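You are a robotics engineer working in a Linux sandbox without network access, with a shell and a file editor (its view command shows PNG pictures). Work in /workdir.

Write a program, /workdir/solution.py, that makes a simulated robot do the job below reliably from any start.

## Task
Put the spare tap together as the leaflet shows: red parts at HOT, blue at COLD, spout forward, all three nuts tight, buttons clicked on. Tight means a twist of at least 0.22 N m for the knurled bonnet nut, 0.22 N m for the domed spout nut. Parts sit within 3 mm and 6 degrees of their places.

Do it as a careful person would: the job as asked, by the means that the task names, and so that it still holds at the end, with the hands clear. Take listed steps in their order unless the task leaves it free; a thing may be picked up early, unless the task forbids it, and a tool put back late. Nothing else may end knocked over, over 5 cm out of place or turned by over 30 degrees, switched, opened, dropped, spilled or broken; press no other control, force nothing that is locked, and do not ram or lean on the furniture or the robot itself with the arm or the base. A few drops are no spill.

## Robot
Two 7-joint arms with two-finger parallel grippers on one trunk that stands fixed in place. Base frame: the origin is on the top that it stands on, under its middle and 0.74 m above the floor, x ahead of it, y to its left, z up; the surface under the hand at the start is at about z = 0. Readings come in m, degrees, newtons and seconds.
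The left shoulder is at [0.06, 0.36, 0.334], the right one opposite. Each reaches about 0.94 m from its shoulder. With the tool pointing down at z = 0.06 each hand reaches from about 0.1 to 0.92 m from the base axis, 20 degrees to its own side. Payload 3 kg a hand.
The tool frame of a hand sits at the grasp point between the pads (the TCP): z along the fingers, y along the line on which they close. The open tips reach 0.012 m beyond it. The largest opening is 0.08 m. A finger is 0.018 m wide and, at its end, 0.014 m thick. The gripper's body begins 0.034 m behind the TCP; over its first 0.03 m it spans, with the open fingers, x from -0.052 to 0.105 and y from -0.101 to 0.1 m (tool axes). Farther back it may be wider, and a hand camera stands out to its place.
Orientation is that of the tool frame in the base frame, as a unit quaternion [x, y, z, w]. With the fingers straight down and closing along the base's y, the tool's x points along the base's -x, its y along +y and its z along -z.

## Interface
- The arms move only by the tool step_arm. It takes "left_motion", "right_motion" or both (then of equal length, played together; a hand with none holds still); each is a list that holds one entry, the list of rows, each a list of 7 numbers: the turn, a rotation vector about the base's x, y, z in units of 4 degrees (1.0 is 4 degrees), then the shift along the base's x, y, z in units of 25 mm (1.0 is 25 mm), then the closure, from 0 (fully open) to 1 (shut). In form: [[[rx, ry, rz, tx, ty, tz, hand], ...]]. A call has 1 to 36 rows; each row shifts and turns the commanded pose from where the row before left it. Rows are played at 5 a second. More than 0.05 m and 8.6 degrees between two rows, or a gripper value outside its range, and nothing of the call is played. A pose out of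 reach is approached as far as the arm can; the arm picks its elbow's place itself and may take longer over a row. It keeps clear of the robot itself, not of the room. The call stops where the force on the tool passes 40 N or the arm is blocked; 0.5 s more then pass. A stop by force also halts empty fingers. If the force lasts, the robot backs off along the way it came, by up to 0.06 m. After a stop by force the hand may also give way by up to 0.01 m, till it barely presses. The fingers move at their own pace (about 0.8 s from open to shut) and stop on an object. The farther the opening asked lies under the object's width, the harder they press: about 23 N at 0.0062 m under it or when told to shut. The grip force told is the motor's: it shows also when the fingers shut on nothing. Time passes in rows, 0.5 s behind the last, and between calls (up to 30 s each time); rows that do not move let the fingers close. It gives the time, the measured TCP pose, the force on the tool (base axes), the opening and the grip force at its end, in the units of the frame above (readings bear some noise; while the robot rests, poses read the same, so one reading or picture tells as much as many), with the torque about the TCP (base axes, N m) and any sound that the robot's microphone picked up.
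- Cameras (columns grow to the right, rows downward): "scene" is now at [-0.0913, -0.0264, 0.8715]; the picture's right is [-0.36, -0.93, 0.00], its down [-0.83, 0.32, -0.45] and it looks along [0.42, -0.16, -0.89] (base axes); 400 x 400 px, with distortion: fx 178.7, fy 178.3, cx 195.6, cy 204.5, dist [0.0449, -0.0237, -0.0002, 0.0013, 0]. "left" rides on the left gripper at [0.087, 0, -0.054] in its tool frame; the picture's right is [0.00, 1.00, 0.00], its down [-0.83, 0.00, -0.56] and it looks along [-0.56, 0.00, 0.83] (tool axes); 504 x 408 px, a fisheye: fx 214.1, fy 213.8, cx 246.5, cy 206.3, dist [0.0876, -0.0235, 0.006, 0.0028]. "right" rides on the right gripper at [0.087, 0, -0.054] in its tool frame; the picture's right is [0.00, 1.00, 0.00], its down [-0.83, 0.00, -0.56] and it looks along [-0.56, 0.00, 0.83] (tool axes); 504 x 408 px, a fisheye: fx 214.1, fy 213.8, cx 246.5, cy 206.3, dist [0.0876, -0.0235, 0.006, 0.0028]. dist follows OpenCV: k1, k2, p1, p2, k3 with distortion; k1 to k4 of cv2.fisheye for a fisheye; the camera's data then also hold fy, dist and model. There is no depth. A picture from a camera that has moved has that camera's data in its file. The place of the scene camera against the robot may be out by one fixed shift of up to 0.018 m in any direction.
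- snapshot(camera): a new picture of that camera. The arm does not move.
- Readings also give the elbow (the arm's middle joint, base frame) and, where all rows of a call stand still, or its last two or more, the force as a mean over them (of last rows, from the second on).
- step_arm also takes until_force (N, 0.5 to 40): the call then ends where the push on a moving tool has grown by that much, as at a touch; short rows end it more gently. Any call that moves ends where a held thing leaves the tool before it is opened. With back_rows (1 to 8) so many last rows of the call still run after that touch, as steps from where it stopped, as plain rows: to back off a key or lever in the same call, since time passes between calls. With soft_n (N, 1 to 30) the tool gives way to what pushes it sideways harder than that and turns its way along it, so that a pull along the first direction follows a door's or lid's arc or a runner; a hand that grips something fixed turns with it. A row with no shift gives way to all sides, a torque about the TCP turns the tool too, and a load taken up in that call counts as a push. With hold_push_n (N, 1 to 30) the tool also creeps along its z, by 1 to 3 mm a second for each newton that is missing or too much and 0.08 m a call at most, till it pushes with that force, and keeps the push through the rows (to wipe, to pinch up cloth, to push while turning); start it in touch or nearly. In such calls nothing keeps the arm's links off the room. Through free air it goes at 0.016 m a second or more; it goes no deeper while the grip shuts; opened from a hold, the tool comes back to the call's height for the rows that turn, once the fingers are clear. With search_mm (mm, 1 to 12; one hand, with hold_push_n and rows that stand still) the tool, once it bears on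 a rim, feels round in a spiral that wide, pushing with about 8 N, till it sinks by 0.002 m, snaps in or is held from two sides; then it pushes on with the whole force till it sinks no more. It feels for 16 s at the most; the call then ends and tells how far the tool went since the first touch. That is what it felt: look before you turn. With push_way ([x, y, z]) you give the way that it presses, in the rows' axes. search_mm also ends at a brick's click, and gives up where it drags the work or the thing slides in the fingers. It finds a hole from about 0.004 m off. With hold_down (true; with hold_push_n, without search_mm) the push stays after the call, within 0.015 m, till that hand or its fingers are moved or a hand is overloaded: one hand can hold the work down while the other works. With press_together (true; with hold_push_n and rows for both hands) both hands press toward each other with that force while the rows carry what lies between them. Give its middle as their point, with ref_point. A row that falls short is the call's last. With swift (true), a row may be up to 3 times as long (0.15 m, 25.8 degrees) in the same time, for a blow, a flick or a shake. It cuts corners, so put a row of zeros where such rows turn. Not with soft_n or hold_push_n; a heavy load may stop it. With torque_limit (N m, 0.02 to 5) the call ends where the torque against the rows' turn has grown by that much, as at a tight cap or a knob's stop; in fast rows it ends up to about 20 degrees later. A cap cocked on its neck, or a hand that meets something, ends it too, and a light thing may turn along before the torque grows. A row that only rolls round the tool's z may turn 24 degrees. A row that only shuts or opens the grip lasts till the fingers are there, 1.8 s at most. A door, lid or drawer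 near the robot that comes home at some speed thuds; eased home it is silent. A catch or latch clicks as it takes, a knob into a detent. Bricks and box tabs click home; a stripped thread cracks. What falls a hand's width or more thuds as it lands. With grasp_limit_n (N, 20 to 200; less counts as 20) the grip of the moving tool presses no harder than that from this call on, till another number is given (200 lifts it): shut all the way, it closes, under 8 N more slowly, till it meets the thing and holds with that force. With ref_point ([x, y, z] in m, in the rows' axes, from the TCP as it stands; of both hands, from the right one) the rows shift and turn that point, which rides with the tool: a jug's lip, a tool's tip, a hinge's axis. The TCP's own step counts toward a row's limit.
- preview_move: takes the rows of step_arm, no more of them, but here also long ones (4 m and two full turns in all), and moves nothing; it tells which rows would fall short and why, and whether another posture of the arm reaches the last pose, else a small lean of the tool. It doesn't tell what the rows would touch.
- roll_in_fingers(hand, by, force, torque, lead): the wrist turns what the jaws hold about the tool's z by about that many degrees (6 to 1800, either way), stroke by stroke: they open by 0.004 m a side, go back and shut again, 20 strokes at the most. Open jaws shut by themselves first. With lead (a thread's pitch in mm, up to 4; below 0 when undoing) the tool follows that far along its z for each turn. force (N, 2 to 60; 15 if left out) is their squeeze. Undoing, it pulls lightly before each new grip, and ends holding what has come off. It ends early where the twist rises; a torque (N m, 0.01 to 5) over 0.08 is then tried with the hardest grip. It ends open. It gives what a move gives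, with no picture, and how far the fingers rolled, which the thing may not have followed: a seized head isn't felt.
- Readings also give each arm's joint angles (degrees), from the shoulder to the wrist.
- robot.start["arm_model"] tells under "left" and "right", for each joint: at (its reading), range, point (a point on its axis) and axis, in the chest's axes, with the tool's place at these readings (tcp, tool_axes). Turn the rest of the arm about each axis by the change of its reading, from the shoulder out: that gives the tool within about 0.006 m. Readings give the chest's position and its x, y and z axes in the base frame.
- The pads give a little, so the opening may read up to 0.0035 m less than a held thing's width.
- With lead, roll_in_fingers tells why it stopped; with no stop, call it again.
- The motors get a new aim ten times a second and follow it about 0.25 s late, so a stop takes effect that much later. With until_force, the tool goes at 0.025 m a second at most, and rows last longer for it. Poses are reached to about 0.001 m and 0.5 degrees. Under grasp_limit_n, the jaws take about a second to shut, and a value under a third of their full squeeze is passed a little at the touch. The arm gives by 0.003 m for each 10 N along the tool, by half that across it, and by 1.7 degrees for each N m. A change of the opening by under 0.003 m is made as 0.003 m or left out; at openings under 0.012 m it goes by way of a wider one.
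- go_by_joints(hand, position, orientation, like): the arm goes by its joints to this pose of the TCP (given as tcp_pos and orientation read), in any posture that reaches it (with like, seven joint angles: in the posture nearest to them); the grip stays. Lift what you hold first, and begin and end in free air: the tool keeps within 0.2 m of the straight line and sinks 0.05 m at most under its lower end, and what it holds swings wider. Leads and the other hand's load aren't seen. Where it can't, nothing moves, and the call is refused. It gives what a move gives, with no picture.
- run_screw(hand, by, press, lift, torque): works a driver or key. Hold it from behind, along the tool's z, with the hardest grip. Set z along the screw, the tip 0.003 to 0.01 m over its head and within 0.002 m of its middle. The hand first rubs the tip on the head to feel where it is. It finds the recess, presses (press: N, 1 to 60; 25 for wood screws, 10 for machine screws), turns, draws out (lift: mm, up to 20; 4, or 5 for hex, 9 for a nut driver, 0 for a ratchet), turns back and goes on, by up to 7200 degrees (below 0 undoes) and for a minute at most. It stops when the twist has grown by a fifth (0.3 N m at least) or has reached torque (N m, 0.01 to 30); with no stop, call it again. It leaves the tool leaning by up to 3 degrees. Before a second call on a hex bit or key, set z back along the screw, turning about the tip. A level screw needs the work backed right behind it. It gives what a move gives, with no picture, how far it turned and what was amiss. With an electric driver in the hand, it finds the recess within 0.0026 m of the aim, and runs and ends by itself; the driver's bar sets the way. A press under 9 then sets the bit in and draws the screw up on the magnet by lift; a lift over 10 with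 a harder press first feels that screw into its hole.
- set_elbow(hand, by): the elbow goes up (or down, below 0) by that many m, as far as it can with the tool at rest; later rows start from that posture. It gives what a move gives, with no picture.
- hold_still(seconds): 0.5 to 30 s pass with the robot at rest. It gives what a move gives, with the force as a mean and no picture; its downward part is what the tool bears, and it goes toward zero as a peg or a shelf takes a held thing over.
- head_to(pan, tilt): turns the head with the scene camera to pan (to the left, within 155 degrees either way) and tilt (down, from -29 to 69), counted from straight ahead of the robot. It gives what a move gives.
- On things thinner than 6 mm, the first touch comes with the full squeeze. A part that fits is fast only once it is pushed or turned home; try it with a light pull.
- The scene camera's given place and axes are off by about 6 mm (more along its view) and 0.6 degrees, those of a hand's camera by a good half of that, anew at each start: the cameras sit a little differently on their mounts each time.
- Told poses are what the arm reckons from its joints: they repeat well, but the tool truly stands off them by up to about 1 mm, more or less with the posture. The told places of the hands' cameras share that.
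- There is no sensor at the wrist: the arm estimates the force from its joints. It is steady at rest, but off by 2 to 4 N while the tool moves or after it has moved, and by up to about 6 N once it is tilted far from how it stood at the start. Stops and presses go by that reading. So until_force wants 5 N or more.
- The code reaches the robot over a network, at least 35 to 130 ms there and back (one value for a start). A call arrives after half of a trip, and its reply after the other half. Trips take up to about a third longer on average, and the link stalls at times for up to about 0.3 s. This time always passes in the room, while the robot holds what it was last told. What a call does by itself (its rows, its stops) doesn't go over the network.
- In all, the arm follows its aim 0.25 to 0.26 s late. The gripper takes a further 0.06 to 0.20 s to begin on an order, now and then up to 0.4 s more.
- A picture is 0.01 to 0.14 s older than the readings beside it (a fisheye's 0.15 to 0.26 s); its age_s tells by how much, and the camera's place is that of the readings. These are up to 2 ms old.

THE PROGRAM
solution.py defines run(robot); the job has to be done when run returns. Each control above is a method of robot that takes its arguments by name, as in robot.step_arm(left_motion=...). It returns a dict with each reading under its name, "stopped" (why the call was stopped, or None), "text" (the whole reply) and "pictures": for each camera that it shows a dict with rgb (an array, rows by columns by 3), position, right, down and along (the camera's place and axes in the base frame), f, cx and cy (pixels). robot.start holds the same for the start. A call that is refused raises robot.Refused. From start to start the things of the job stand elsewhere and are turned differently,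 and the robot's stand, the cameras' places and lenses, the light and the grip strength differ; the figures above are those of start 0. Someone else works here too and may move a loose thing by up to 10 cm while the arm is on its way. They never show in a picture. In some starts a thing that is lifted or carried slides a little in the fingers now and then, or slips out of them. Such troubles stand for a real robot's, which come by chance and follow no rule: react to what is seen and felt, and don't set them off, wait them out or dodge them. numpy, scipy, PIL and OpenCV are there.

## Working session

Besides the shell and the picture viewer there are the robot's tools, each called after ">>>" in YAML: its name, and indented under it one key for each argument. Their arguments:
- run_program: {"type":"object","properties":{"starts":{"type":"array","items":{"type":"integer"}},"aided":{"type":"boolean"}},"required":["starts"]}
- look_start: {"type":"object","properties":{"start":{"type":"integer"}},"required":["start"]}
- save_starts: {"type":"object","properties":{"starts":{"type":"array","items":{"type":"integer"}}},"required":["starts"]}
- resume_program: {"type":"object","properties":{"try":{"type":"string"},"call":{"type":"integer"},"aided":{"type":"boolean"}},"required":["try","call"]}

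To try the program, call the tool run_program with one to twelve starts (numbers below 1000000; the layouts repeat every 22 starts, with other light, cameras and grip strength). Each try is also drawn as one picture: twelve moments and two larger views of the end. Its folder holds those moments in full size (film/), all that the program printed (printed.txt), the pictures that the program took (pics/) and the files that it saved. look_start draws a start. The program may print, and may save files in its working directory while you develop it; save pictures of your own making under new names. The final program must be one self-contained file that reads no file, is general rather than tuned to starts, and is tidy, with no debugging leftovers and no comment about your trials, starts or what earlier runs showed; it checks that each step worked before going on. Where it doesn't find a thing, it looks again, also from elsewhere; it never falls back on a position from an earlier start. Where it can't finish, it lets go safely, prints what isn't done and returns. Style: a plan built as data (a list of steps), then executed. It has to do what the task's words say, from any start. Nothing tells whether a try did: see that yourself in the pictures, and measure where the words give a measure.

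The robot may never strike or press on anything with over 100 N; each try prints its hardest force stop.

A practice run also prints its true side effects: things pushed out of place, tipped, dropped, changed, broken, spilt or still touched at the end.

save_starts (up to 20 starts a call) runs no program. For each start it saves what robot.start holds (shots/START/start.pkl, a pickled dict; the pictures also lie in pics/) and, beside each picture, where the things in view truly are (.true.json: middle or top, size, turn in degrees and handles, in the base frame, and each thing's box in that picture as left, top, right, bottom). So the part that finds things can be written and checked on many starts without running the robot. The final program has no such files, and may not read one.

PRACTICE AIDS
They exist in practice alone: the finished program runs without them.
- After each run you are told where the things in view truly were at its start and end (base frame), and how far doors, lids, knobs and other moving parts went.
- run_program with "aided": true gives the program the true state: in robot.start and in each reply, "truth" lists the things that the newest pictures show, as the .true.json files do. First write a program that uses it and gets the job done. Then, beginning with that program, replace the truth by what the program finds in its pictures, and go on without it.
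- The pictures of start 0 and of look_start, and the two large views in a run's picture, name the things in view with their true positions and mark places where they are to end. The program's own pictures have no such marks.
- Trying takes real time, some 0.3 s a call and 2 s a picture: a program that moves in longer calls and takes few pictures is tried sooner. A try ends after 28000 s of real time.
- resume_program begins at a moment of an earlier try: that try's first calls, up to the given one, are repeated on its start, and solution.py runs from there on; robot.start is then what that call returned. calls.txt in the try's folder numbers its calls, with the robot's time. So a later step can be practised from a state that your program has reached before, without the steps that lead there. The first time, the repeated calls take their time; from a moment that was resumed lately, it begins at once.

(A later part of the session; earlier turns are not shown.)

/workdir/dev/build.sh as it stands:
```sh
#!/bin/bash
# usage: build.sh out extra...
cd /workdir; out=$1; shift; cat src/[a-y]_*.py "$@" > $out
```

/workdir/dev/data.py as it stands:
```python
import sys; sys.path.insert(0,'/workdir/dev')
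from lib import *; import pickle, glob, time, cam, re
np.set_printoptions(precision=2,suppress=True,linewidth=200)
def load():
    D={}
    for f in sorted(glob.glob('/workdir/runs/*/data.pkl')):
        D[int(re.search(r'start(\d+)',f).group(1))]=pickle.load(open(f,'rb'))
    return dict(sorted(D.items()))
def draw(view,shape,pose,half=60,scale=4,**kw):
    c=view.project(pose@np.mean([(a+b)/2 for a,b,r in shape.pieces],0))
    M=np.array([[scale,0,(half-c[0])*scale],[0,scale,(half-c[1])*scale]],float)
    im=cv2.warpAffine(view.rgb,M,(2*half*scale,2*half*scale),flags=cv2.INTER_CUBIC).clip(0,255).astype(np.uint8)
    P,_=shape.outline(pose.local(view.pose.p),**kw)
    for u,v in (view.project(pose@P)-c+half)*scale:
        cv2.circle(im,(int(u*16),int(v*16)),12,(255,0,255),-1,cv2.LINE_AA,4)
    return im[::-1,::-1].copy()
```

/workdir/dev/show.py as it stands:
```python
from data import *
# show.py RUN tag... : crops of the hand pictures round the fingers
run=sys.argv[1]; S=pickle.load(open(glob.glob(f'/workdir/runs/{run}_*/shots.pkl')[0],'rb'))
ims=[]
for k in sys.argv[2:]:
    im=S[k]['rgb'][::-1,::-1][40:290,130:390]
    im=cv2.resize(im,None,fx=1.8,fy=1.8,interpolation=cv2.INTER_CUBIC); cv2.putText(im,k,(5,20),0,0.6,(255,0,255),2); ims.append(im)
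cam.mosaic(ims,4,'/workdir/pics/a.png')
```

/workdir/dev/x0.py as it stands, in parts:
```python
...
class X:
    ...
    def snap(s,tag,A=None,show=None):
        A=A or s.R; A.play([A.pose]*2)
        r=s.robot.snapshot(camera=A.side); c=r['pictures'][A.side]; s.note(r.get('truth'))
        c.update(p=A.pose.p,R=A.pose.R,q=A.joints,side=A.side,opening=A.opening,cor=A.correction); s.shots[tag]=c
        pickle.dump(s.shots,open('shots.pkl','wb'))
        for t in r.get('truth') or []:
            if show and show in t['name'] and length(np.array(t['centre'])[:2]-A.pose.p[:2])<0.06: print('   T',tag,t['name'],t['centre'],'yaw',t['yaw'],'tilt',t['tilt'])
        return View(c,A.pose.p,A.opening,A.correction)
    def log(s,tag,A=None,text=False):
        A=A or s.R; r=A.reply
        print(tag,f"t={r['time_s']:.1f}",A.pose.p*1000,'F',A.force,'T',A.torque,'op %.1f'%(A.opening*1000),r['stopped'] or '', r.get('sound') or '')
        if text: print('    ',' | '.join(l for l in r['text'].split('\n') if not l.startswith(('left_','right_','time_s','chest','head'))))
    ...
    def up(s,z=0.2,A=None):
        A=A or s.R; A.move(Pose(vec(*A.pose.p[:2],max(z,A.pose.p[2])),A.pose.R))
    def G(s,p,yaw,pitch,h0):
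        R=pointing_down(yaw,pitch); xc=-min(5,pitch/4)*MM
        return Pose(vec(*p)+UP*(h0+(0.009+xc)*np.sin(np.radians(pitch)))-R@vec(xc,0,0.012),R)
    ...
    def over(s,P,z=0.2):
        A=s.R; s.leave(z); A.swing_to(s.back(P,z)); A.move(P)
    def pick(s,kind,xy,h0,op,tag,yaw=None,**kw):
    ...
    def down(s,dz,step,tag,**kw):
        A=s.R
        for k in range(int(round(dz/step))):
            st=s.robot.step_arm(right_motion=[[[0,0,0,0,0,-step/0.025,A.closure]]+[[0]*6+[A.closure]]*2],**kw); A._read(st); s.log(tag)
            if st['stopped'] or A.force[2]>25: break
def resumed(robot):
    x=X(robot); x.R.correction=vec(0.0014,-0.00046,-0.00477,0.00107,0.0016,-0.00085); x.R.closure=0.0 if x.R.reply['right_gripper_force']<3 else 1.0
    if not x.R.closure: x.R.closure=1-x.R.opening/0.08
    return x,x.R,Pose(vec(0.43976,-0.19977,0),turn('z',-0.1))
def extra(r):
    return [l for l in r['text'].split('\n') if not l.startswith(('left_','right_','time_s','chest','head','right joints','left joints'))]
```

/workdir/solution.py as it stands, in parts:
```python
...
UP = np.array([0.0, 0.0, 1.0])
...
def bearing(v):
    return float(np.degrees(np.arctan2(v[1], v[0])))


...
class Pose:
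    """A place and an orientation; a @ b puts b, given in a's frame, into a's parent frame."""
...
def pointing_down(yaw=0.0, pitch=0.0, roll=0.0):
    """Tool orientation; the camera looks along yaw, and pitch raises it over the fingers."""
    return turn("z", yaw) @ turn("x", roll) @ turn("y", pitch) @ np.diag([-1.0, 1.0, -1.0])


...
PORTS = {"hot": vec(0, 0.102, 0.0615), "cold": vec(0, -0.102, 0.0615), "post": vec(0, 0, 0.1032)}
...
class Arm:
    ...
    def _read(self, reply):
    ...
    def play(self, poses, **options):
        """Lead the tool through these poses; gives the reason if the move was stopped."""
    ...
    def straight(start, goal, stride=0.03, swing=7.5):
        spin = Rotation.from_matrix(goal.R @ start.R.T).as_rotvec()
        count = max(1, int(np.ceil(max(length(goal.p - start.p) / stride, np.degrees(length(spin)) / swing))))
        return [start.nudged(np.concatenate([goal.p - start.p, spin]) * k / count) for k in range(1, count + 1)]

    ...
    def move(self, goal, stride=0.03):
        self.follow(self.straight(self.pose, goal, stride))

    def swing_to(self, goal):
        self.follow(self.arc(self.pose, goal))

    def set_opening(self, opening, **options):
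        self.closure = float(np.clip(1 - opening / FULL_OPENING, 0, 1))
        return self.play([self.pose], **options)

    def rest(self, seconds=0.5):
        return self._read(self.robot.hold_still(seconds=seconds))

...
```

>>> resume_program:
  try: "015_start1"
  call: 257
  aided: true

```text
start 1: the program ran to its end; ended at 494 s after 100 calls; force stops 0; side effects: faucet nut hot is still touched; faucet valve hot is still touched; picture: runs/016_start1/film.png
truly, at the start (base frame, m): rubber valve seat middle [0.314, -0.313, 0.006], turned 6.0 degrees; red cartridge middle [0.44, 0.117, 0.03], turned 144.0 degrees; acrylic knob middle [0.212, 0.067, 0.016], turned -176.0 degrees; rubber valve seat middle [0.228, -0.234, 0.006], turned -4.0 degrees; blue cartridge middle [0.309, -0.07, 0.03], turned 24.0 degrees; acrylic knob middle [0.424, 0.013, 0.016], turned 65.0 degrees; spray diverter middle [0.337, -0.209, 0.017], turned -21.0 degrees; nylon bearing ring middle [0.122, -0.071, 0.004], turned 136.0 degrees; nylon bearing ring middle [0.255, -0.283, 0.004], turned -2.0 degrees; swivel spout middle [0.379, -0.444, 0.025], turned -31.0 degrees; knurled bonnet nut middle [0.274, 0.067, 0.008], turned -108.0 degrees; red index button middle [0.36, -0.308, 0.005], turned -75.0 degrees; knurled bonnet nut middle [0.315, 0.167, 0.008], turned 53.0 degrees; blue index button middle [0.317, -0.256, 0.005], turned -40.0 degrees; domed spout nut middle [0.338, 0.003, 0.013], turned -110.0 degrees; tap leaflet middle [0.626, -0.21, 0.133], turned -89.0 degrees
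truly, at the end (base frame, m): red cartridge middle [0.44, -0.098, 0.078], turned 25.0 degrees; acrylic knob middle [0.211, 0.067, 0.016], turned -176.0 degrees; blue cartridge middle [0.44, -0.302, 0.078], turned -26.0 degrees; acrylic knob middle [0.424, 0.013, 0.016], turned 65.0 degrees; spray diverter middle [0.337, -0.209, 0.017], turned -21.0 degrees; nylon bearing ring middle [0.122, -0.071, 0.004], turned 136.0 degrees; nylon bearing ring middle [0.255, -0.283, 0.004], turned -2.0 degrees; swivel spout middle [0.379, -0.444, 0.025], turned -31.0 degrees; knurled bonnet nut middle [0.44, -0.098, 0.06], turned 164.0 degrees; red index button middle [0.36, -0.308, 0.005], turned -75.0 degrees; knurled bonnet nut middle [0.315, 0.167, 0.008], turned 53.0 degrees; blue index button middle [0.317, -0.256, 0.005], turned -40.0 degrees; domed spout nut middle [0.338, 0.003, 0.013], turned -110.0 degrees; cartridge holder middle [0.25, -0.07, 0.007], turned -90.0 degrees; tap leaflet middle [0.626, -0.21, 0.133], turned -89.0 degrees; motor rotor middle [0.31, 0.757, 0.046], turned -90.0 degrees
15.2 Tz [0.15 0.18 0.07 0.08] Fz -0.6 op 33.6 z 73.6 [(158.0, 0.06)]  []
15.2 Tz [0.14 0.15 0.13 0.18] Fz -0.4 op 33.6 z 73.6 [(158.0, 0.06)]  []
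11.3 Tz [ 0.14  0.01  0.02 -0.07] Fz -3.4 op 33.6 z 73.6 [(154.0, 0.06)]  []
7.5 Tz [ 0.07 -0.04 -0.05 -0.07] Fz -2.6 op 33.6 z 73.6 [(150.0, 0.06)]  []
3.2 Tz [ 0.03 -0.05 -0.08 -0.08] Fz -1.5 op 33.6 z 73.6 [(146.0, 0.06)]  []
-0.8 Tz [-0.02 -0.09 -0.12 -0.11] Fz -0.2 op 33.6 z 73.6 [(142.0, 0.06)]  []
-4.9 Tz [0.23 0.13 0.1  0.11] Fz -1.5 op 33.6 z 73.6 [(138.0, 0.06)]  []
-8.5 Tz [0.46 0.24 0.22 0.21] Fz -0.2 op 33.6 z 73.6 [(135.0, 0.06)]  []
-12.9 Tz [ 0.2   0.01 -0.01 -0.07] Fz -0.8 op 33.6 z 73.6 [(133.0, 0.06)]  []
-16.6 Tz [-0.05 -0.14 -0.09 -0.1 ] Fz -1.3 op 33.6 z 73.6 [(133.0, 0.06)]  []
-21.0 Tz [ 0.03  0.01 -0.01 -0.05] Fz -1.4 op 33.6 z 73.6 [(132.0, 0.06)]  []
-24.7 Tz [0.13 0.14 0.12 0.1 ] Fz -0.3 op 33.6 z 73.6 [(132.0, 0.06)]  []
-21.1 Tz [-0.47 -0.32 -0.25 -0.35] Fz -1.6 op 33.6 z 73.6 [(136.0, 0.06)]  []
-17.1 Tz [-0.29 -0.12 -0.15 -0.15] Fz -1.6 op 33.6 z 73.6 [(140.0, 0.06)]  []
-13.2 Tz [-0.47 -0.27 -0.33 -0.25] Fz -1.9 op 33.6 z 73.6 [(144.0, 0.06)]  []
-9.2 Tz [-0.25 -0.09 -0.06 -0.02] Fz -1.2 op 33.6 z 73.6 [(148.0, 0.06)]  []
-5.2 Tz [-0.15 -0.08 -0.05 -0.11] Fz -2.1 op 33.6 z 73.7 [(152.0, 0.06)]  []
-1.1 Tz [-0.33 -0.24 -0.23 -0.16] Fz -2.6 op 33.6 z 73.7 [(156.0, 0.06)]  []
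2.9 Tz [-0.23 -0.06 -0.04 -0.14] Fz -1.7 op 33.6 z 73.7 [(160.0, 0.06)]  []
7.0 Tz [-0.31 -0.18 -0.3  -0.19] Fz -1.2 op 33.6 z 73.7 [(164.0, 0.06)]  []
dict_keys(['stopped', 'text', 'time_s', 'left_tcp_pos', 'left_orientation', 'left_wrist_force', 'left_mean force', 'left_wrist_torque', 'left_opening', 'left_gripper_force', 'left_joint angles', 'left_elbow', 'right_tcp_pos', 'right_orientation', 'right_wrist_force', 'right_mean force', 'right_wrist_torque', 'right_opening', 'right_gripper_force', 'right_joint angles', 'right_elbow', 'chest position', 'chest axes', 'head pan, tilt', 'truth', 'pictures'])
```

```bash
cd /workdir && cat > dev/x1.py <<'E'
def run(robot):
    x,R,tap=resumed(robot)
    p=tap@PORTS['hot']
    def yaw():
        r=robot.snapshot(camera='right')
        return [(t['yaw'],t['centre'][2]) for t in r['truth'] if 'bonnet' in t['name'] and t['centre'][2]>0.03]
    def tw(d,step=2,**kw):
        n=int(abs(d)/step)
        R._read(robot.step_arm(right_motion=[[[0,0,-d/n/4,0,0,0,1]]*n],**kw))
        r=R.reply
        print(f"{kw} {bearing(-R.pose.R[:,0]):.1f} Tz {R.torque[2]} op {R.opening*1000:.1f} z {R.pose.p[2]*1000:.1f}",yaw(),(r['stopped'] or '')[:60],extra(r)[1:])
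    R.move(Pose(p*(1,1,0)+UP*0.0735,pointing_down(30))); R.set_opening(0); R.rest(); x.log('grip')
    tw(-130,5)
    for L in (0.1,0.1,0.15,0.15,0.2,0.2,0.25,0.25,0.3,0.3,0.35,0.35,0.4,0.4,0.5,0.5,0.6,0.7):
        if bearing(-R.pose.R[:,0])<-40:
            R.set_opening(0.045); R.swing_to(Pose(p*(1,1,0)+UP*0.0735,pointing_down(150))); R.set_opening(0); R.rest(); print('regrip',yaw())
        tw(60,torque_limit=L); R.rest(2)
E
./dev/build.sh solution.py dev/x0.py dev/x1.py
```

```text
(no output)
```

>>> resume_program:
  try: "013_start1"
  call: 193
  aided: true

```text
start 1: the program ran to its end; ended at 484 s after 64 calls; force stops 0; side effects: faucet nut hot is still touched; faucet valve hot is still touched; picture: runs/017_start1/film.png
truly, at the start (base frame, m): rubber valve seat middle [0.314, -0.313, 0.006], turned 6.0 degrees; red cartridge middle [0.44, 0.117, 0.03], turned 144.0 degrees; acrylic knob middle [0.212, 0.067, 0.016], turned -176.0 degrees; rubber valve seat middle [0.228, -0.234, 0.006], turned -4.0 degrees; blue cartridge middle [0.309, -0.07, 0.03], turned 24.0 degrees; acrylic knob middle [0.424, 0.013, 0.016], turned 65.0 degrees; spray diverter middle [0.337, -0.209, 0.017], turned -21.0 degrees; nylon bearing ring middle [0.122, -0.071, 0.004], turned 136.0 degrees; nylon bearing ring middle [0.255, -0.283, 0.004], turned -2.0 degrees; swivel spout middle [0.379, -0.444, 0.025], turned -31.0 degrees; knurled bonnet nut middle [0.274, 0.067, 0.008], turned -108.0 degrees; red index button middle [0.36, -0.308, 0.005], turned -75.0 degrees; knurled bonnet nut middle [0.315, 0.167, 0.008], turned 53.0 degrees; blue index button middle [0.317, -0.256, 0.005], turned -40.0 degrees; domed spout nut middle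 [0.338, 0.003, 0.013], turned -110.0 degrees; tap leaflet middle [0.626, -0.21, 0.133], turned -89.0 degrees
truly, at the end (base frame, m): red cartridge middle [0.44, -0.098, 0.078], turned 25.0 degrees; acrylic knob middle [0.211, 0.067, 0.016], turned -176.0 degrees; blue cartridge middle [0.44, -0.302, 0.078], turned -26.0 degrees; acrylic knob middle [0.424, 0.013, 0.016], turned 65.0 degrees; spray diverter middle [0.337, -0.209, 0.017], turned -21.0 degrees; nylon bearing ring middle [0.122, -0.071, 0.004], turned 136.0 degrees; nylon bearing ring middle [0.255, -0.283, 0.004], turned -2.0 degrees; swivel spout middle [0.379, -0.444, 0.025], turned -31.0 degrees; knurled bonnet nut middle [0.44, -0.098, 0.06], turned 105.0 degrees; knurled bonnet nut middle [0.315, 0.167, 0.008], turned 53.0 degrees; blue index button middle [0.317, -0.256, 0.005], turned -40.0 degrees; domed spout nut middle [0.338, 0.003, 0.013], turned -110.0 degrees; cartridge holder middle [0.25, -0.07, 0.007], turned -90.0 degrees; tap leaflet middle [0.626, -0.21, 0.133], turned -89.0 degrees; motor rotor middle [0.31, 0.757, 0.046], turned -90.0 degrees; spout rest middle [0.382, -0.442, 0.023], turned -94.0 degrees
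grip t=365.2 [440.1 -97.5  73.7] F [-1.9 -0.5  1.1] T [ 0.15 -0.25  0.23] op 33.3  
{} 160.2 Tz -0.2 op 33.0 z 74.3 [(-67.0, 0.06)]  []
{'torque_limit': 0.1} 158.2 Tz -0.05 op 33.0 z 74.2 [(-69.0, 0.06)] stopped in row 3 (right hand): the torque grew by the amount []
{'torque_limit': 0.1} 136.5 Tz -0.17 op 33.0 z 74.1 [(-91.0, 0.06)] stopped in row 13 (right hand): the torque grew by the amoun []
{'torque_limit': 0.15} 131.6 Tz -0.22 op 33.0 z 74.1 [(-95.0, 0.06)] stopped in row 3 (right hand): the torque grew by the amount []
{'torque_limit': 0.15} 124.9 Tz -0.26 op 33.0 z 74.1 [(-102.0, 0.06)] stopped in row 4 (right hand): the torque grew by the amount []
{'torque_limit': 0.2} 122.9 Tz -0.25 op 33.0 z 74.1 [(-104.0, 0.06)] stopped in row 3 (right hand): the torque grew by the amount []
{'torque_limit': 0.2} 116.9 Tz -0.06 op 33.0 z 74.0 [(-110.0, 0.06)] stopped in row 4 (right hand): the torque grew by the amount []
{'torque_limit': 0.25} 57.2 Tz -0.01 op 33.0 z 73.8 [(-170.0, 0.06)]  []
{'torque_limit': 0.25} 44.6 Tz -0.21 op 33.0 z 73.9 [(180.0, 0.06)] stopped in row 8 (right hand): the torque grew by the amount []
{'torque_limit': 0.3} 43.7 Tz -0.13 op 33.0 z 73.8 [(179.0, 0.06)] stopped in row 2 (right hand): the torque grew by the amount []
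{'torque_limit': 0.3} 41.8 Tz -0.15 op 33.0 z 73.8 [(177.0, 0.06)] stopped in row 3 (right hand): the torque grew by the amount []
{'torque_limit': 0.35} 39.7 Tz -0.1 op 33.0 z 73.8 [(175.0, 0.06)] stopped in row 3 (right hand): the torque grew by the amount []
{'torque_limit': 0.35} 38.8 Tz -0.21 op 33.0 z 73.8 [(175.0, 0.06)] stopped in row 3 (right hand): the torque grew by the amount []
{'torque_limit': 0.4} 38.4 Tz -0.12 op 33.0 z 73.7 [(175.0, 0.06)] stopped in row 2 (right hand): the torque grew by the amount []
{'torque_limit': 0.4} 21.1 Tz -0.29 op 33.0 z 73.6 [(157.0, 0.06)] stopped in row 10 (right hand): the torque grew by the amoun []
{'torque_limit': 0.5} 15.7 Tz -0.15 op 33.0 z 73.6 [(151.0, 0.06)] stopped in row 4 (right hand): the torque grew by the amount []
{'torque_limit': 0.5} 6.9 Tz 0.0 op 33.0 z 73.6 [(143.0, 0.06)] stopped in row 6 (right hand): the torque grew by the amount []
{'torque_limit': 0.6} -52.5 Tz 0.11 op 33.0 z 73.5 [(110.0, 0.06)]  []
regrip [(111.0, 0.06)]
{'torque_limit': 0.7} 90.5 Tz 0.13 op 33.0 z 73.7 [(106.0, 0.06)]  []
```

```bash
cd /workdir && tail -1 runs/017*/calls.txt; cat > dev/x1.py <<'E'
def run(robot):
    x,R,tap=resumed(robot)
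    R.set_opening(0.05); x.up(0.15)
    def yaw():
        r=robot.snapshot(camera='right')
        return [(t['yaw'],t['centre'][2]) for t in r['truth'] if 'bonnet' in t['name'] and t['centre'][2]>0.03 and t['centre'][1]<-0.2]
    x.pick('nut',(0.315,0.167),0.009,0.048,'nut')
    p=tap@PORTS['cold']
    x.over(x.G(p+UP*0.05,180,*x.g)); x.snap('over',show='nut'); x.log('over')
    R.play(R.straight(R.pose,x.G(p-UP*0.008,180,*x.g),0.005),until_force=6); x.log('touch',text=True); print(yaw())
    def tw(d,step,lead=1.5,**kw):
        n=int(np.ceil(abs(d)/step)); a=bearing(-R.pose.R[:,0]); q=R.joints[6]
        R._read(robot.step_arm(right_motion=[[[0,0,-d/n/4,0,0,-lead*d/n/360/25,R.closure]]*n],**kw))
        r=R.reply
        print(f"{d} {kw} turned {R.joints[6]-q:.0f} Tz {R.torque[2]} F {R.force} op {R.opening*1000:.1f} p {R.pose.p*1000}",yaw(),(r['stopped'] or '')[:30],extra(r)[1:])
        return r['stopped']
    for k in range(6):
        st=tw(270,15,torque_limit=0.45)
        if st: break
        R.set_opening(0.045); z=R.pose.p[2]; tw(-270,22,0); R.set_opening(0)
    for L in (0.35,0.4,0.45,0.5,0.55,0.6):
        tw(20,2,torque_limit=L); R.rest(1)
    R.set_opening(0.05); x.up(0.15); x.snap('nutdone')
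    for port,xy in (('hot',(0.211,0.067)),('cold',(0.424,0.013))):
        x.pick('knob',xy,0.014,0.06,'knob'+port,yaw=(0 if port=='hot' else 90))
        p=tap@PORTS[port]; p[2]=0.11
        x.over(x.G(p,0,*x.g)); x.snap('kover'+port,show='knob'); x.log('over')
        x.down(0.05,0.003,'ins'); x.log('',text=True); x.snap('kin'+port,show='knob')
        R.set_opening(0.06); x.log('open',text=True); x.up(0.17); x.snap('kdone'+port,show='knob')
E
sed -i 's/if st\[.stopped.\] or A.force\[2\]>25: break/if extra(st): print(extra(st))\n            if st["stopped"] or A.force[2]>25: break/' dev/x0.py
./dev/build.sh solution.py dev/x0.py dev/x1.py
```

```text
257 483.8 s hold_still
```

>>> resume_program:
  try: "017_start1"
  call: 257
  aided: true

```text
start 1: the program crashed; ended at 646 s after 122 calls; force stops 1, the hardest at 44 N; side effects: faucet knob hot is still touched; picture: runs/018_start1/film.png
truly, at the start (base frame, m): rubber valve seat middle [0.314, -0.313, 0.006], turned 6.0 degrees; red cartridge middle [0.44, 0.117, 0.03], turned 144.0 degrees; acrylic knob middle [0.212, 0.067, 0.016], turned -176.0 degrees; rubber valve seat middle [0.228, -0.234, 0.006], turned -4.0 degrees; blue cartridge middle [0.309, -0.07, 0.03], turned 24.0 degrees; acrylic knob middle [0.424, 0.013, 0.016], turned 65.0 degrees; spray diverter middle [0.337, -0.209, 0.017], turned -21.0 degrees; nylon bearing ring middle [0.122, -0.071, 0.004], turned 136.0 degrees; nylon bearing ring middle [0.255, -0.283, 0.004], turned -2.0 degrees; swivel spout middle [0.379, -0.444, 0.025], turned -31.0 degrees; knurled bonnet nut middle [0.274, 0.067, 0.008], turned -108.0 degrees; red index button middle [0.36, -0.308, 0.005], turned -75.0 degrees; knurled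 bonnet nut middle [0.315, 0.167, 0.008], turned 53.0 degrees; blue index button middle [0.317, -0.256, 0.005], turned -40.0 degrees; domed spout nut middle [0.338, 0.003, 0.013], turned -110.0 degrees; tap leaflet middle [0.626, -0.21, 0.133], turned -89.0 degrees
truly, at the end (base frame, m): red cartridge middle [0.44, -0.098, 0.078], turned 25.0 degrees; acrylic knob middle [0.44, -0.098, 0.086], turned -176.0 degrees; acrylic knob middle [0.424, 0.013, 0.016], turned 65.0 degrees; nylon bearing ring middle [0.122, -0.071, 0.004], turned 136.0 degrees; nylon bearing ring middle [0.255, -0.283, 0.004], turned -2.0 degrees; swivel spout middle [0.379, -0.444, 0.025], turned -31.0 degrees; knurled bonnet nut middle [0.44, -0.098, 0.06], turned 106.0 degrees; knurled bonnet nut middle [0.44, -0.302, 0.06], turned 87.0 degrees; domed spout nut middle [0.338, 0.003, 0.013], turned -110.0 degrees; cartridge holder middle [0.25, -0.07, 0.007], turned -90.0 degrees; bearing bridge middle [0.34, 0.25, 0.004], turned -90.0 degrees; micro switch block middle [0.435, 0.27, 0.012], turned -90.0 degrees; tap leaflet middle [0.626, -0.21, 0.133], turned -89.0 degrees; motor rotor middle [0.31, 0.757, 0.046], turned -90.0 degrees; motor stator middle [0.34, 0.333, 0.015], turned -90.0 degrees; blue cooling fan middle [0.435, 0.35, 0.006], turned -90.0 degrees
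 T [-0.24  0.12  0.04] op 45.1  
ins t=618.3 [439.4 -98.  112. ] F [-0.3 -1.3  1.1] T [-0.1  -0.02 -0.08] op 45.1  
ins t=619.5 [439.4 -98.  109.7] F [ 0.2 -1.7  0.5] T [-0.06  0.08  0.13] op 45.1  
ins t=620.6 [439.7 -98.  106. ] F [-2.7 -3.9  1.3] T [0.13 0.09 0.11] op 45.1  
ins t=621.8 [439.2 -97.6 103.2] F [-0.7 -4.4  1.5] T [ 0.1   0.04 -0.02] op 45.1  
ins t=623.0 [439.3 -98.  100.4] F [-0.3 -4.2  1.2] T [ 0.02  0.18 -0.11] op 45.1  
ins t=624.1 [439.4 -98.   96.9] F [-1.2 -3.1 -1.1] T [-0.08 -0.06  0.  ] op 45.1  
ins t=625.3 [439.4 -97.9  96.6] F [-2.5 -3.2  5.5] T [-0.05  0.02  0.01] op 45.1  
ins t=626.5 [439.3 -98.   96.2] F [-4.4 -4.9 12.6] T [-0.19  0.19  0.06] op 45.1  
ins t=627.6 [439.3 -97.9  96.1] F [-8.4 -9.  21.7] T [-0.22  0.16  0.06] op 45.1  
ins t=628.8 [439.7 -98.   95.9] F [-10.5 -11.   27.8] T [-0.17  0.1  -0.02] op 45.1  
 t=628.8 [439.7 -98.   95.9] F [-10.5 -11.   27.8] T [-0.17  0.1  -0.02] op 45.1  
     right joints allow a turn about the tool's z of: [130.0, -290.0]
   T kinhot acrylic knob [0.441, -0.098, 0.086] yaw -175.0 tilt 1
open t=631.8 [439.7 -98.1  95.8] F [ 0.1  0.1 -1.3] T [-0.1   0.16 -0.16] op 60.2  
     right joints allow a turn about the tool's z of: [90.0, -290.0]
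   T kdonehot acrylic knob [0.441, -0.098, 0.086] yaw -175.0 tilt 1
fit knobcold pitch 0 [ 0.09 -1.24] 0.23
Traceback (most recent call last):
  File "solution.py", line 659, in run
    x.pick('knob',xy,0.014,0.06,'knob'+port,yaw=(0 if port=='hot' else 90))
    ~~~~~~^^^^^^^^^^^^^^^^^^^^^^^^^^^^^^^^^^^^^^^^^^^^^^^^^^^^^^^^^^^^^^^^^
  File "solution.py", line 620, in pick
    A.set_opening(op); A.move(s.G(P.p+UP*0.04,yaw,pitch,h0)); A.move(s.G(P.p,yaw,pitch,h0),0.01); s.log('at')
                                                              ~~~~~~^^^^^^^^^^^^^^^^^^^^^^^^^^^^
  File "solution.py", line 547, in move
    self.follow(self.straight(self.pose, goal, stride))
    ~~~~~~~~~~~^^^^^^^^^^^^^^^^^^^^^^^^^^^^^^^^^^^^^^^^
  File "solution.py", line 542, in follow
    raise Trouble(f"the {self.side} arm was stopped: {stopped}")
<run_path>.Trouble: the right arm was stopped: stopped in row 5 (right hand): the force on the tool passed its limit at 44 N (the readings are from after the stop); the commanded pose is now the measured one
```

```bash
cd /workdir && cat runs/018*/printed.txt | head -56
```

```text
fit nut pitch 0 [-0.8  -0.72] 0.35
at t=498.3 [315.6 166.5  20.5] F [-1.4 -0.2  0.4] T [-0.07 -0.14 -0.11] op 48.0  
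grip t=500.8 [315.6 166.5  20.6] F [-1.6 -0.4  0.6] T [-0.11 -0.14 -0.05] op 33.0  
   T over knurled bonnet nut [0.439, -0.302, 0.119] yaw 168.0 tilt 0
over t=511.1 [ 438.5 -302.   132.4] F [-0.1  2.1 -0.4] T [-0.41 -0.01 -0.08] op 33.0  
touch t=514.4 [ 439.9 -302.    77.2] F [-1.4  0.3 -1.1] T [-0.05 -0.07  0.02] op 33.0 stopped in row 12 (right hand): the force on the tool changed by as much as was asked; the commanded pose now lies on the row's line, as far along as the tool got 
     right joints allow a turn about the tool's z of: [340.0, -40.0] | stopped in row 12 (right hand): the force on the tool changed by as much as was asked; the commanded pose now lies on the row's line, as far along as the tool got
[(168.0, 0.064)]
270 {'torque_limit': 0.45} turned 249 Tz -0.01 F [-1.3  0.2  2.4] op 33.0 p [ 440.1 -301.9   76.1] [(-102.0, 0.063)]  []
-270 {} turned -247 Tz -0.02 F [-0.5  0.  -1.3] op 45.1 p [ 440.2 -302.3   75.3] [(-102.0, 0.063)]  []
270 {'torque_limit': 0.45} turned 246 Tz -0.05 F [-2.1 -1.1  0.2] op 33.0 p [ 440.  -301.4   74.3] [(-13.0, 0.062)]  []
-270 {} turned -246 Tz 0.04 F [-1.4  0.2  0. ] op 45.1 p [ 440.5 -301.3   74.2] [(-13.0, 0.062)]  []
270 {'torque_limit': 0.45} turned 246 Tz -0.11 F [-3.3 -2.   9.4] op 33.0 p [ 440.  -301.6   73.6] [(76.0, 0.061)]  []
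-270 {} turned -244 Tz -0.06 F [-1.6  0.   5.7] op 45.1 p [ 441.  -301.2   73.6] [(76.0, 0.061)]  []
270 {'torque_limit': 0.45} turned 243 Tz 0.01 F [-5.5  0.3 11.5] op 33.0 p [ 440.1 -301.2   73.4] [(167.0, 0.06)]  []
-270 {} turned -243 Tz -0.13 F [-1.6  2.3 10.5] op 44.8 p [ 441.8 -301.    73.5] [(167.0, 0.06)]  []
270 {'torque_limit': 0.45} turned 68 Tz -0.06 F [-1.5  0.1  1.3] op 33.0 p [ 440.2 -302.7   73.5] [(92.0, 0.06)] stopped in row 6 (right hand): []
20 {'torque_limit': 0.35} turned 3 Tz 0.01 F [ 0.8 -0.3 -0.2] op 33.0 p [ 440.1 -302.5   73.5] [(91.0, 0.06)] stopped in row 3 (right hand): []
20 {'torque_limit': 0.4} turned 0 Tz -0.09 F [-2.5 -1.3  4.9] op 33.0 p [ 440.1 -302.5   73.5] [(90.0, 0.06)] stopped in row 2 (right hand): []
20 {'torque_limit': 0.45} turned 1 Tz 0.0 F [ 0.  -0.8 -1. ] op 33.0 p [ 440.1 -302.5   73.5] [(90.0, 0.06)] stopped in row 2 (right hand): []
20 {'torque_limit': 0.5} turned 1 Tz 0.12 F [-0.4  0.4 -0.4] op 33.0 p [ 440.1 -302.5   73.5] [(89.0, 0.06)] stopped in row 3 (right hand): []
20 {'torque_limit': 0.55} turned 18 Tz 0.12 F [ 0.3 -1.  -0.8] op 33.6 p [ 439.8 -302.5   73.7] [(87.0, 0.06)]  []
20 {'torque_limit': 0.6} turned 18 Tz 0.26 F [0.2 1.2 0.1] op 33.6 p [ 440.  -302.1   73.9] [(87.0, 0.06)]  []
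fit knobhot pitch 0 [-1.05 -0.51] 0.22
at t=596.9 [209.5  65.8  27. ] F [-0.7  2.9  2.3] T [-0.42  0.11  0.  ] op 59.5  
grip t=600.0 [209.4  65.8  27. ] F [-1.   3.6  2.1] T [-0.5  -0.04 -0.13] op 45.1  
   T koverhot acrylic knob [0.441, -0.098, 0.126] yaw -176.0 tilt 0
over t=608.7 [440.2 -97.7 136.6] F [-0.8  0.7 -0.9] T [-0.15 -0.01  0.04] op 45.1  
ins t=610.0 [440.  -97.4 133.4] F [0.2 1.1 0.7] T [-0.22  0.05 -0.04] op 45.1  
ins t=611.2 [439.9 -97.8 132.2] F [-1.6 -0.4  6.1] T [-0.36  0.08 -0.01] op 45.1  
ins t=612.3 [439.5 -97.5 127.1] F [-0.5 -1.5  1.9] T [-0.26  0.14  0.05] op 45.1  
ins t=613.5 [439.6 -98.  123.8] F [-2.1 -1.1  1.7] T [-0.12  0.12  0.09] op 45.1  
ins t=614.7 [439.4 -97.8 121.7] F [-1.6 -2.5  1.5] T [-0.1   0.11 -0.05] op 45.1  
ins t=616.0 [439.6 -98.1 118.3] F [ 0.4 -0.5  0. ] T [-0.01  0.04 -0.03] op 45.1  
ins t=617.1 [439.3 -97.7 115.5] F [-1.6 -2.4  1.1] T [-0.24  0.12  0.04] op 45.1  
ins t=618.3 [439.4 -98.  112. ] F [-0.3 -1.3  1.1] T [-0.1  -0.02 -0.08] op 45.1  
ins t=619.5 [439.4 -98.  109.7] F [ 0.2 -1.7  0.5] T [-0.06  0.08  0.13] op 45.1  
ins t=620.6 [439.7 -98.  106. ] F [-2.7 -3.9  1.3] T [0.13 0.09 0.11] op 45.1  
ins t=621.8 [439.2 -97.6 103.2] F [-0.7 -4.4  1.5] T [ 0.1   0.04 -0.02] op 45.1  
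ins t=623.0 [439.3 -98.  100.4] F [-0.3 -4.2  1.2] T [ 0.02  0.18 -0.11] op 45.1  
ins t=624.1 [439.4 -98.   96.9] F [-1.2 -3.1 -1.1] T [-0.08 -0.06  0.  ] op 45.1  
ins t=625.3 [439.4 -97.9  96.6] F [-2.5 -3.2  5.5] T [-0.05  0.02  0.01] op 45.1  
ins t=626.5 [439.3 -98.   96.2] F [-4.4 -4.9 12.6] T [-0.19  0.19  0.06] op 45.1  
ins t=627.6 [439.3 -97.9  96.1] F [-8.4 -9.  21.7] T [-0.22  0.16  0.06] op 45.1  
ins t=628.8 [439.7 -98.   95.9] F [-10.5 -11.   27.8] T [-0.17  0.1  -0.02] op 45.1  
 t=628.8 [439.7 -98.   95.9] F [-10.5 -11.   27.8] T [-0.17  0.1  -0.02] op 45.1  
     right joints allow a turn about the tool's z of: [130.0, -290.0]
   T kinhot acrylic knob [0.441, -0.098, 0.086] yaw -175.0 tilt 1
open t=631.8 [439.7 -98.1  95.8] F [ 0.1  0.1 -1.3] T [-0.1   0.16 -0.16] op 60.2  
     right joints allow a turn about the tool's z of: [90.0, -290.0]
   T kdonehot acrylic knob [0.441, -0.098, 0.086] yaw -175.0 tilt 1
fit knobcold pitch 0 [ 0.09 -1.24] 0.23
Traceback (most recent call last):
```

```bash
cd /workdir && tail -12 runs/018*/calls.txt; cat > dev/x1.py <<'E'
def run(robot):
    x,R,tap=resumed(robot)
    for port,xy in (('cold',(0.424,0.013)),):
        x.pick('knob',xy,0.014,0.06,'knob'+port,yaw=-60)
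        p=tap@PORTS[port]; p[2]=0.11
        x.over(x.G(p,0,*x.g)); x.snap('kover'+port,show='knob'); x.log('over')
        R.play(R.straight(R.pose,x.G(p-UP*0.045,0,*x.g),0.005),until_force=10); x.log('touch')
        R.set_opening(0.06); x.log('open'); x.up(0.17); x.snap('kdone'+port,show='knob')
    for port,xy,yaw in (('hot',(0.36,-0.308),60),('cold',(0.317,-0.256),45)):
        x.pick('button',xy,0.002,0.032,'button'+port,yaw=yaw)
        p=tap@PORTS[port]; p[2]=0.111
        x.over(x.G(p,0,*x.g)); x.snap('bover'+port,show='button'); x.log('over')
        x.down(0.022,0.0015,'ins'); x.snap('bin'+port,show='button')
        R.set_opening(0.04); x.log('open',text=True); x.up(0.16); x.snap('bdone'+port,show='button')
    x.pick('div',(0.337,-0.209),0.024,0.03,'div',yaw=0)
    p=tap@PORTS['post']
    x.over(x.G(p+UP*0.003,50,*x.g)); x.snap('dover',show='div'); x.log('over')
    x.down(0.033,0.003,'ins'); x.snap('din',show='div')
    R.set_opening(0.03); x.log('open',text=True); x.up(0.17); x.snap('ddone',show='div')
E
./dev/build.sh solution.py dev/x0.py dev/x1.py
```

```text
368 633.1 s step_arm
369 634.1 s step_arm
370 634.1 s snapshot
371 635.2 s step_arm
372 636.4 s step_arm
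373 639.5 s step_arm
374 641.3 s step_arm
375 642.2 s step_arm
376 642.3 s snapshot
377 643.4 s step_arm
378 644.3 s step_arm
379 645.8 s step_arm
```

>>> resume_program:
  try: "018_start1"
  call: 369
  aided: true

```text
start 1: the program ran to its end; ended at 781 s after 131 calls; force stops 2, the hardest at 44 N; side effects: none; picture: runs/019_start1/film.png
truly, at the start (base frame, m): rubber valve seat middle [0.314, -0.313, 0.006], turned 6.0 degrees; red cartridge middle [0.44, 0.117, 0.03], turned 144.0 degrees; acrylic knob middle [0.212, 0.067, 0.016], turned -176.0 degrees; rubber valve seat middle [0.228, -0.234, 0.006], turned -4.0 degrees; blue cartridge middle [0.309, -0.07, 0.03], turned 24.0 degrees; acrylic knob middle [0.424, 0.013, 0.016], turned 65.0 degrees; spray diverter middle [0.337, -0.209, 0.017], turned -21.0 degrees; nylon bearing ring middle [0.122, -0.071, 0.004], turned 136.0 degrees; nylon bearing ring middle [0.255, -0.283, 0.004], turned -2.0 degrees; swivel spout middle [0.379, -0.444, 0.025], turned -31.0 degrees; knurled bonnet nut middle [0.274, 0.067, 0.008], turned -108.0 degrees; red index button middle [0.36, -0.308, 0.005], turned -75.0 degrees; knurled bonnet nut middle [0.315, 0.167, 0.008], turned 53.0 degrees; blue index button middle [0.317, -0.256, 0.005], turned -40.0 degrees; domed spout nut middle [0.338, 0.003, 0.013], turned -110.0 degrees; tap leaflet middle [0.626, -0.21, 0.133], turned -89.0 degrees
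truly, at the end (base frame, m): acrylic knob middle [0.441, -0.098, 0.086], turned -175.0 degrees; acrylic knob middle [0.44, -0.302, 0.086], turned 126.0 degrees; spray diverter middle [0.439, -0.2, 0.097], turned 34.0 degrees; nylon bearing ring middle [0.122, -0.071, 0.004], turned 136.0 degrees; nylon bearing ring middle [0.255, -0.283, 0.004], turned -2.0 degrees; swivel spout middle [0.379, -0.444, 0.025], turned -31.0 degrees; knurled bonnet nut middle [0.44, -0.098, 0.06], turned 106.0 degrees; red index button middle [0.44, -0.098, 0.107], turned -136.0 degrees; knurled bonnet nut middle [0.44, -0.302, 0.06], turned 87.0 degrees; blue index button middle [0.44, -0.302, 0.107], turned -81.0 degrees; domed spout nut middle [0.338, 0.003, 0.013], turned -110.0 degrees; tap leaflet middle [0.626, -0.21, 0.133], turned -89.0 degrees; cartridge holder middle [0.25, -0.07, 0.007], turned -90.0 degrees; spout rest middle [0.382, -0.442, 0.023], turned -94.0 degrees; motor rotor middle [0.31, 0.757, 0.046], turned -90.0 degrees; shaft holder middle [0.31, 0.805, 0.01], turned -90.0 degrees
ops so far: 1, the hardest at 44 N']
   T bincold blue index button [0.44, -0.302, 0.107] yaw -81.0 tilt 3
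open t=742.9 [ 439.  -302.1  115. ] F [-1.1 -1.  -0.2] T [ 0.07  0.   -0.03] op 40.0  
     right joints allow a turn about the tool's z of: [150.0, -210.0] | stops so far: 1, the hardest at 44 N
   T bdonecold blue index button [0.44, -0.302, 0.107] yaw -81.0 tilt 0
fit div pitch 0 [-1.22  0.03] 0.4
at t=756.0 [ 335.9 -209.7   36. ] F [-1.2  1.9  1.2] T [-0.25 -0.01 -0.05] op 30.4  
grip t=758.2 [ 335.9 -209.7   36.1] F [-1.1  2.   1.4] T [-0.26 -0.01 -0.04] op 7.0  
   T dover spray diverter [0.44, -0.2, 0.123] yaw 34.0 tilt 0
over t=766.7 [ 439.  -200.2  141.7] F [-1.1  0.8  0.8] T [-0.25 -0.05 -0.01] op 7.0  
ins t=768.0 [ 438.9 -200.3  138.8] F [ 0.1 -0.3  1.4] T [0.03 0.05 0.04] op 7.0  
['stops so far: 1, the hardest at 44 N']
ins t=769.1 [ 439.1 -200.3  135.6] F [ 0.  -0.1  2. ] T [-0.33  0.07  0.09] op 7.0  
['stops so far: 1, the hardest at 44 N']
ins t=770.3 [ 439.2 -200.4  132.7] F [-0.1 -0.8  2.7] T [0.05 0.06 0.06] op 7.0  
['stops so far: 1, the hardest at 44 N']
ins t=771.5 [ 438.9 -200.3  129.6] F [-0.9  0.1  2.2] T [-0.2  -0.14  0.  ] op 7.0  
['stops so far: 1, the hardest at 44 N']
ins t=772.6 [ 439.  -200.7  126.8] F [-1.5  0.9  3. ] T [-0.21 -0.05 -0.06] op 7.0  
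['stops so far: 1, the hardest at 44 N']
ins t=773.8 [ 439.  -200.5  123.8] F [-0.8  0.3  2.2] T [-0.14 -0.1   0.14] op 7.0  
['stops so far: 1, the hardest at 44 N']
ins t=774.9 [ 439.  -200.4  120.6] F [-0.9  0.9  2. ] T [-0.2  -0.12  0.05] op 7.0  
['stops so far: 1, the hardest at 44 N']
ins t=776.1 [ 439.1 -200.6  117.8] F [-1.1 -0.8  2.1] T [ 0.08 -0.15  0.02] op 7.0  
['stops so far: 1, the hardest at 44 N']
ins t=777.0 [ 439.4 -201.   116.4] F [-0.8 -0.6 -0.2] T [-0.04  0.06 -0.06] op 7.0 stopped in row 2 (right hand): the force on the tool passed its limit at 40 N (the readings are from after the stop); the commanded pose is now the measured one 
['stops so far: 2, the hardest at 44 N', 'stopped in row 2 (right hand): the force on the tool passed its limit at 40 N (the readings are from after the stop); the commanded pose is now the measured one']
   T din spray diverter [0.439, -0.2, 0.097] yaw 34.0 tilt 0
open t=779.1 [ 439.4 -200.9  116.4] F [-0.8 -0.8 -0.1] T [-0.02  0.06 -0.06] op 29.8  
     right joints allow a turn about the tool's z of: [190.0, -170.0] | stops so far: 2, the hardest at 44 N
   T ddone spray diverter [0.439, -0.2, 0.097] yaw 34.0 tilt 0
```

```bash
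cd /workdir && cat runs/019*/printed.txt | head -52
```

```text
fit knobcold pitch 0 [-0.    0.42] 0.27
at t=644.9 [423.8  13.7  25.9] F [0.2 0.1 0.4] T [-0.06  0.   -0.06] op 60.2  
grip t=647.6 [423.8  13.7  25.9] F [0.4 0.  0.6] T [-0.06  0.01 -0.06] op 45.1  
   T kovercold acrylic knob [0.44, -0.302, 0.127] yaw 125.0 tilt 0
over t=656.7 [ 439.  -302.1  136.5] F [ 0.7 -1.4  0.7] T [0.08 0.   0.08] op 45.1  
touch t=659.5 [ 438.6 -302.    95.8] F [-5.6  2.9  3.3] T [-0.34 -0.04  0.02] op 45.1 stopped in row 10 (right hand): the force on the tool changed by as much as was asked; the commanded pose now lies on the row's line, as far along as the tool got 
open t=660.9 [ 438.6 -302.    95.8] F [-1.2  2.   1.5] T [-0.34 -0.06  0.01] op 60.2  
   T kdonecold acrylic knob [0.44, -0.302, 0.086] yaw 126.0 tilt 1
fit buttonhot pitch 0 [-0.3  -0.72] 0.49
at t=674.6 [ 359.6 -309.    23.5] F [-9.6  0.1 26.7] T [-0.34 -0.75 -0.11] op 30.7  
grip t=676.7 [ 360.3 -308.7   17.8] F [-2.5  0.   5. ] T [-0.22 -0.21 -0.11] op 16.6  
   T boverhot red index button [0.441, -0.098, 0.113] yaw -136.0 tilt 4
over t=685.6 [440.5 -98.  125.2] F [-1.7 -0.1  0.3] T [ 0.   -0.15 -0.09] op 16.6  
ins t=686.9 [440.2 -98.  123.7] F [-1.5 -1.   0.8] T [ 0.08 -0.01 -0.11] op 16.6  
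['stops so far: 1, the hardest at 44 N']
ins t=688.0 [439.8 -98.2 122.3] F [-1.9 -0.5  0.5] T [ 0.13 -0.17 -0.08] op 16.6  
['stops so far: 1, the hardest at 44 N']
ins t=689.2 [440.  -98.3 121.2] F [-4.3  0.3  2.3] T [ 0.03 -0.17  0.09] op 16.6  
['stops so far: 1, the hardest at 44 N']
ins t=690.4 [440.  -98.2 120.9] F [-3.4 -0.6  5.6] T [-0.01 -0.18  0.06] op 16.6  
['stops so far: 1, the hardest at 44 N']
ins t=691.5 [439.7 -98.5 119.8] F [-6.5 -3.8  8.2] T [-0.21  0.01  0.01] op 16.6  
['heard: snap', 'stops so far: 1, the hardest at 44 N']
ins t=692.7 [439.7 -98.5 119.8] F [-8.3 -5.  13.3] T [-0.23  0.03  0.02] op 16.6  
['stops so far: 1, the hardest at 44 N']
ins t=693.9 [439.7 -98.5 119.8] F [-9.2 -5.6 16. ] T [-0.24  0.04  0.02] op 16.6  
['stops so far: 1, the hardest at 44 N']
ins t=695.0 [439.7 -98.5 119.8] F [-10.8  -6.8  21.3] T [-0.25  0.08  0.02] op 16.6  
['stops so far: 1, the hardest at 44 N']
ins t=696.2 [439.7 -98.4 119.8] F [-11.3  -8.2  24.1] T [-0.28  0.09  0.02] op 16.6  
['stops so far: 1, the hardest at 44 N']
ins t=697.4 [439.7 -98.4 119.8] F [-13.1  -9.5  29.2] T [-0.29  0.08  0.03] op 16.6  
['stops so far: 1, the hardest at 44 N']
   T binhot red index button [0.44, -0.098, 0.107] yaw -136.0 tilt 3
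open t=700.0 [439.6 -98.6 119.7] F [-1.1 -0.9  0.4] T [-0.04 -0.05  0.  ] op 39.7  
     right joints allow a turn about the tool's z of: [130.0, -250.0] | stops so far: 1, the hardest at 44 N
   T bdonehot red index button [0.44, -0.098, 0.107] yaw -136.0 tilt 0
fit buttoncold pitch 10 [-0.8  -1.26] 0.36
at t=714.1 [ 315.4 -258.1   15.3] F [-1.9 -0.3  1.4] T [-0.12 -0.16  0.  ] op 32.6  
grip t=716.3 [ 315.4 -258.1   15.3] F [-1.9 -0.2  1.4] T [-0.12 -0.15 -0.01] op 17.0  
   T bovercold blue index button [0.441, -0.301, 0.117] yaw -85.0 tilt 1
over t=725.0 [ 439.4 -301.2  127.1] F [-0.1 -2.1 -0.9] T [ 0.11 -0.02 -0.17] op 16.6  
ins t=726.3 [ 439.3 -301.3  125.1] F [ 0.4 -1.9 -0.5] T [-0.08  0.1  -0.15] op 16.6  
['stops so far: 1, the hardest at 44 N']
ins t=727.5 [ 439.2 -301.4  123.9] F [-0.6 -1.3  0.2] T [ 0.05 -0.19 -0.08] op 16.6  
['stops so far: 1, the hardest at 44 N']
ins t=728.6 [ 439.2 -301.5  122.1] F [-1.3 -1.5  0. ] T [ 0.08  0.09 -0.14] op 16.6  
['stops so far: 1, the hardest at 44 N']
ins t=729.8 [ 439.  -301.5  121.6] F [-2.5 -1.7  2.6] T [ 0.02  0.14 -0.18] op 16.6  
['stops so far: 1, the hardest at 44 N']
ins t=731.0 [ 438.6 -301.6  121.1] F [-4.4 -2.2  5.4] T [ 0.01  0.16 -0.16] op 16.6  
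['stops so far: 1, the hardest at 44 N']
```

```bash
cd /workdir && grep -v "^\['stops" runs/019*/printed.txt | sed -n 30,48p | cut -c1-150; tail -2 runs/019*/calls.txt; python dev/show.py 019 kovercold kdonecold boverhot bdonehot bovercold bdonecold dover ddone
```

```text
at t=714.1 [ 315.4 -258.1   15.3] F [-1.9 -0.3  1.4] T [-0.12 -0.16  0.  ] op 32.6  
grip t=716.3 [ 315.4 -258.1   15.3] F [-1.9 -0.2  1.4] T [-0.12 -0.15 -0.01] op 17.0  
   T bovercold blue index button [0.441, -0.301, 0.117] yaw -85.0 tilt 1
over t=725.0 [ 439.4 -301.2  127.1] F [-0.1 -2.1 -0.9] T [ 0.11 -0.02 -0.17] op 16.6  
ins t=726.3 [ 439.3 -301.3  125.1] F [ 0.4 -1.9 -0.5] T [-0.08  0.1  -0.15] op 16.6  
ins t=727.5 [ 439.2 -301.4  123.9] F [-0.6 -1.3  0.2] T [ 0.05 -0.19 -0.08] op 16.6  
ins t=728.6 [ 439.2 -301.5  122.1] F [-1.3 -1.5  0. ] T [ 0.08  0.09 -0.14] op 16.6  
ins t=729.8 [ 439.  -301.5  121.6] F [-2.5 -1.7  2.6] T [ 0.02  0.14 -0.18] op 16.6  
ins t=731.0 [ 438.6 -301.6  121.1] F [-4.4 -2.2  5.4] T [ 0.01  0.16 -0.16] op 16.6  
ins t=732.1 [ 438.5 -301.7  118.7] F [-6.2 -1.7  2.5] T [ 0.02  0.05 -0.12] op 16.6  
ins t=733.3 [ 438.5 -301.7  118.4] F [-7.2 -1.2  6.2] T [ 0.01  0.05 -0.12] op 16.6  
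ins t=734.5 [ 437.9 -301.6  117.6] F [-9.5 -4.7 10.8] T [ 0.05  0.07 -0.08] op 16.6  
['heard: snap', 'stops so far: 1, the hardest at 44 N']
ins t=735.6 [ 437.9 -301.6  117.5] F [-10.7  -5.2  14.4] T [ 0.04  0.09 -0.09] op 16.6  
ins t=736.8 [ 437.9 -301.6  117.5] F [-13.6  -5.8  21.5] T [ 0.03  0.09 -0.1 ] op 16.6  
ins t=738.0 [ 437.9 -301.6  117.5] F [-14.9  -6.1  24.9] T [ 0.04  0.08 -0.11] op 16.6  
ins t=739.1 [ 439.1 -301.9  115.1] F [-11.7  -5.4  23.8] T [ 0.1  -0.09 -0.03] op 17.0  
ins t=740.3 [ 439.1 -302.   115.1] F [-12.9  -3.6  27.7] T [ 0.14 -0.07 -0.03] op 17.0  
   T bincold blue index button [0.44, -0.302, 0.107] yaw -81.0 tilt 3
499 781.2 s step_arm
500 781.3 s snapshot
```

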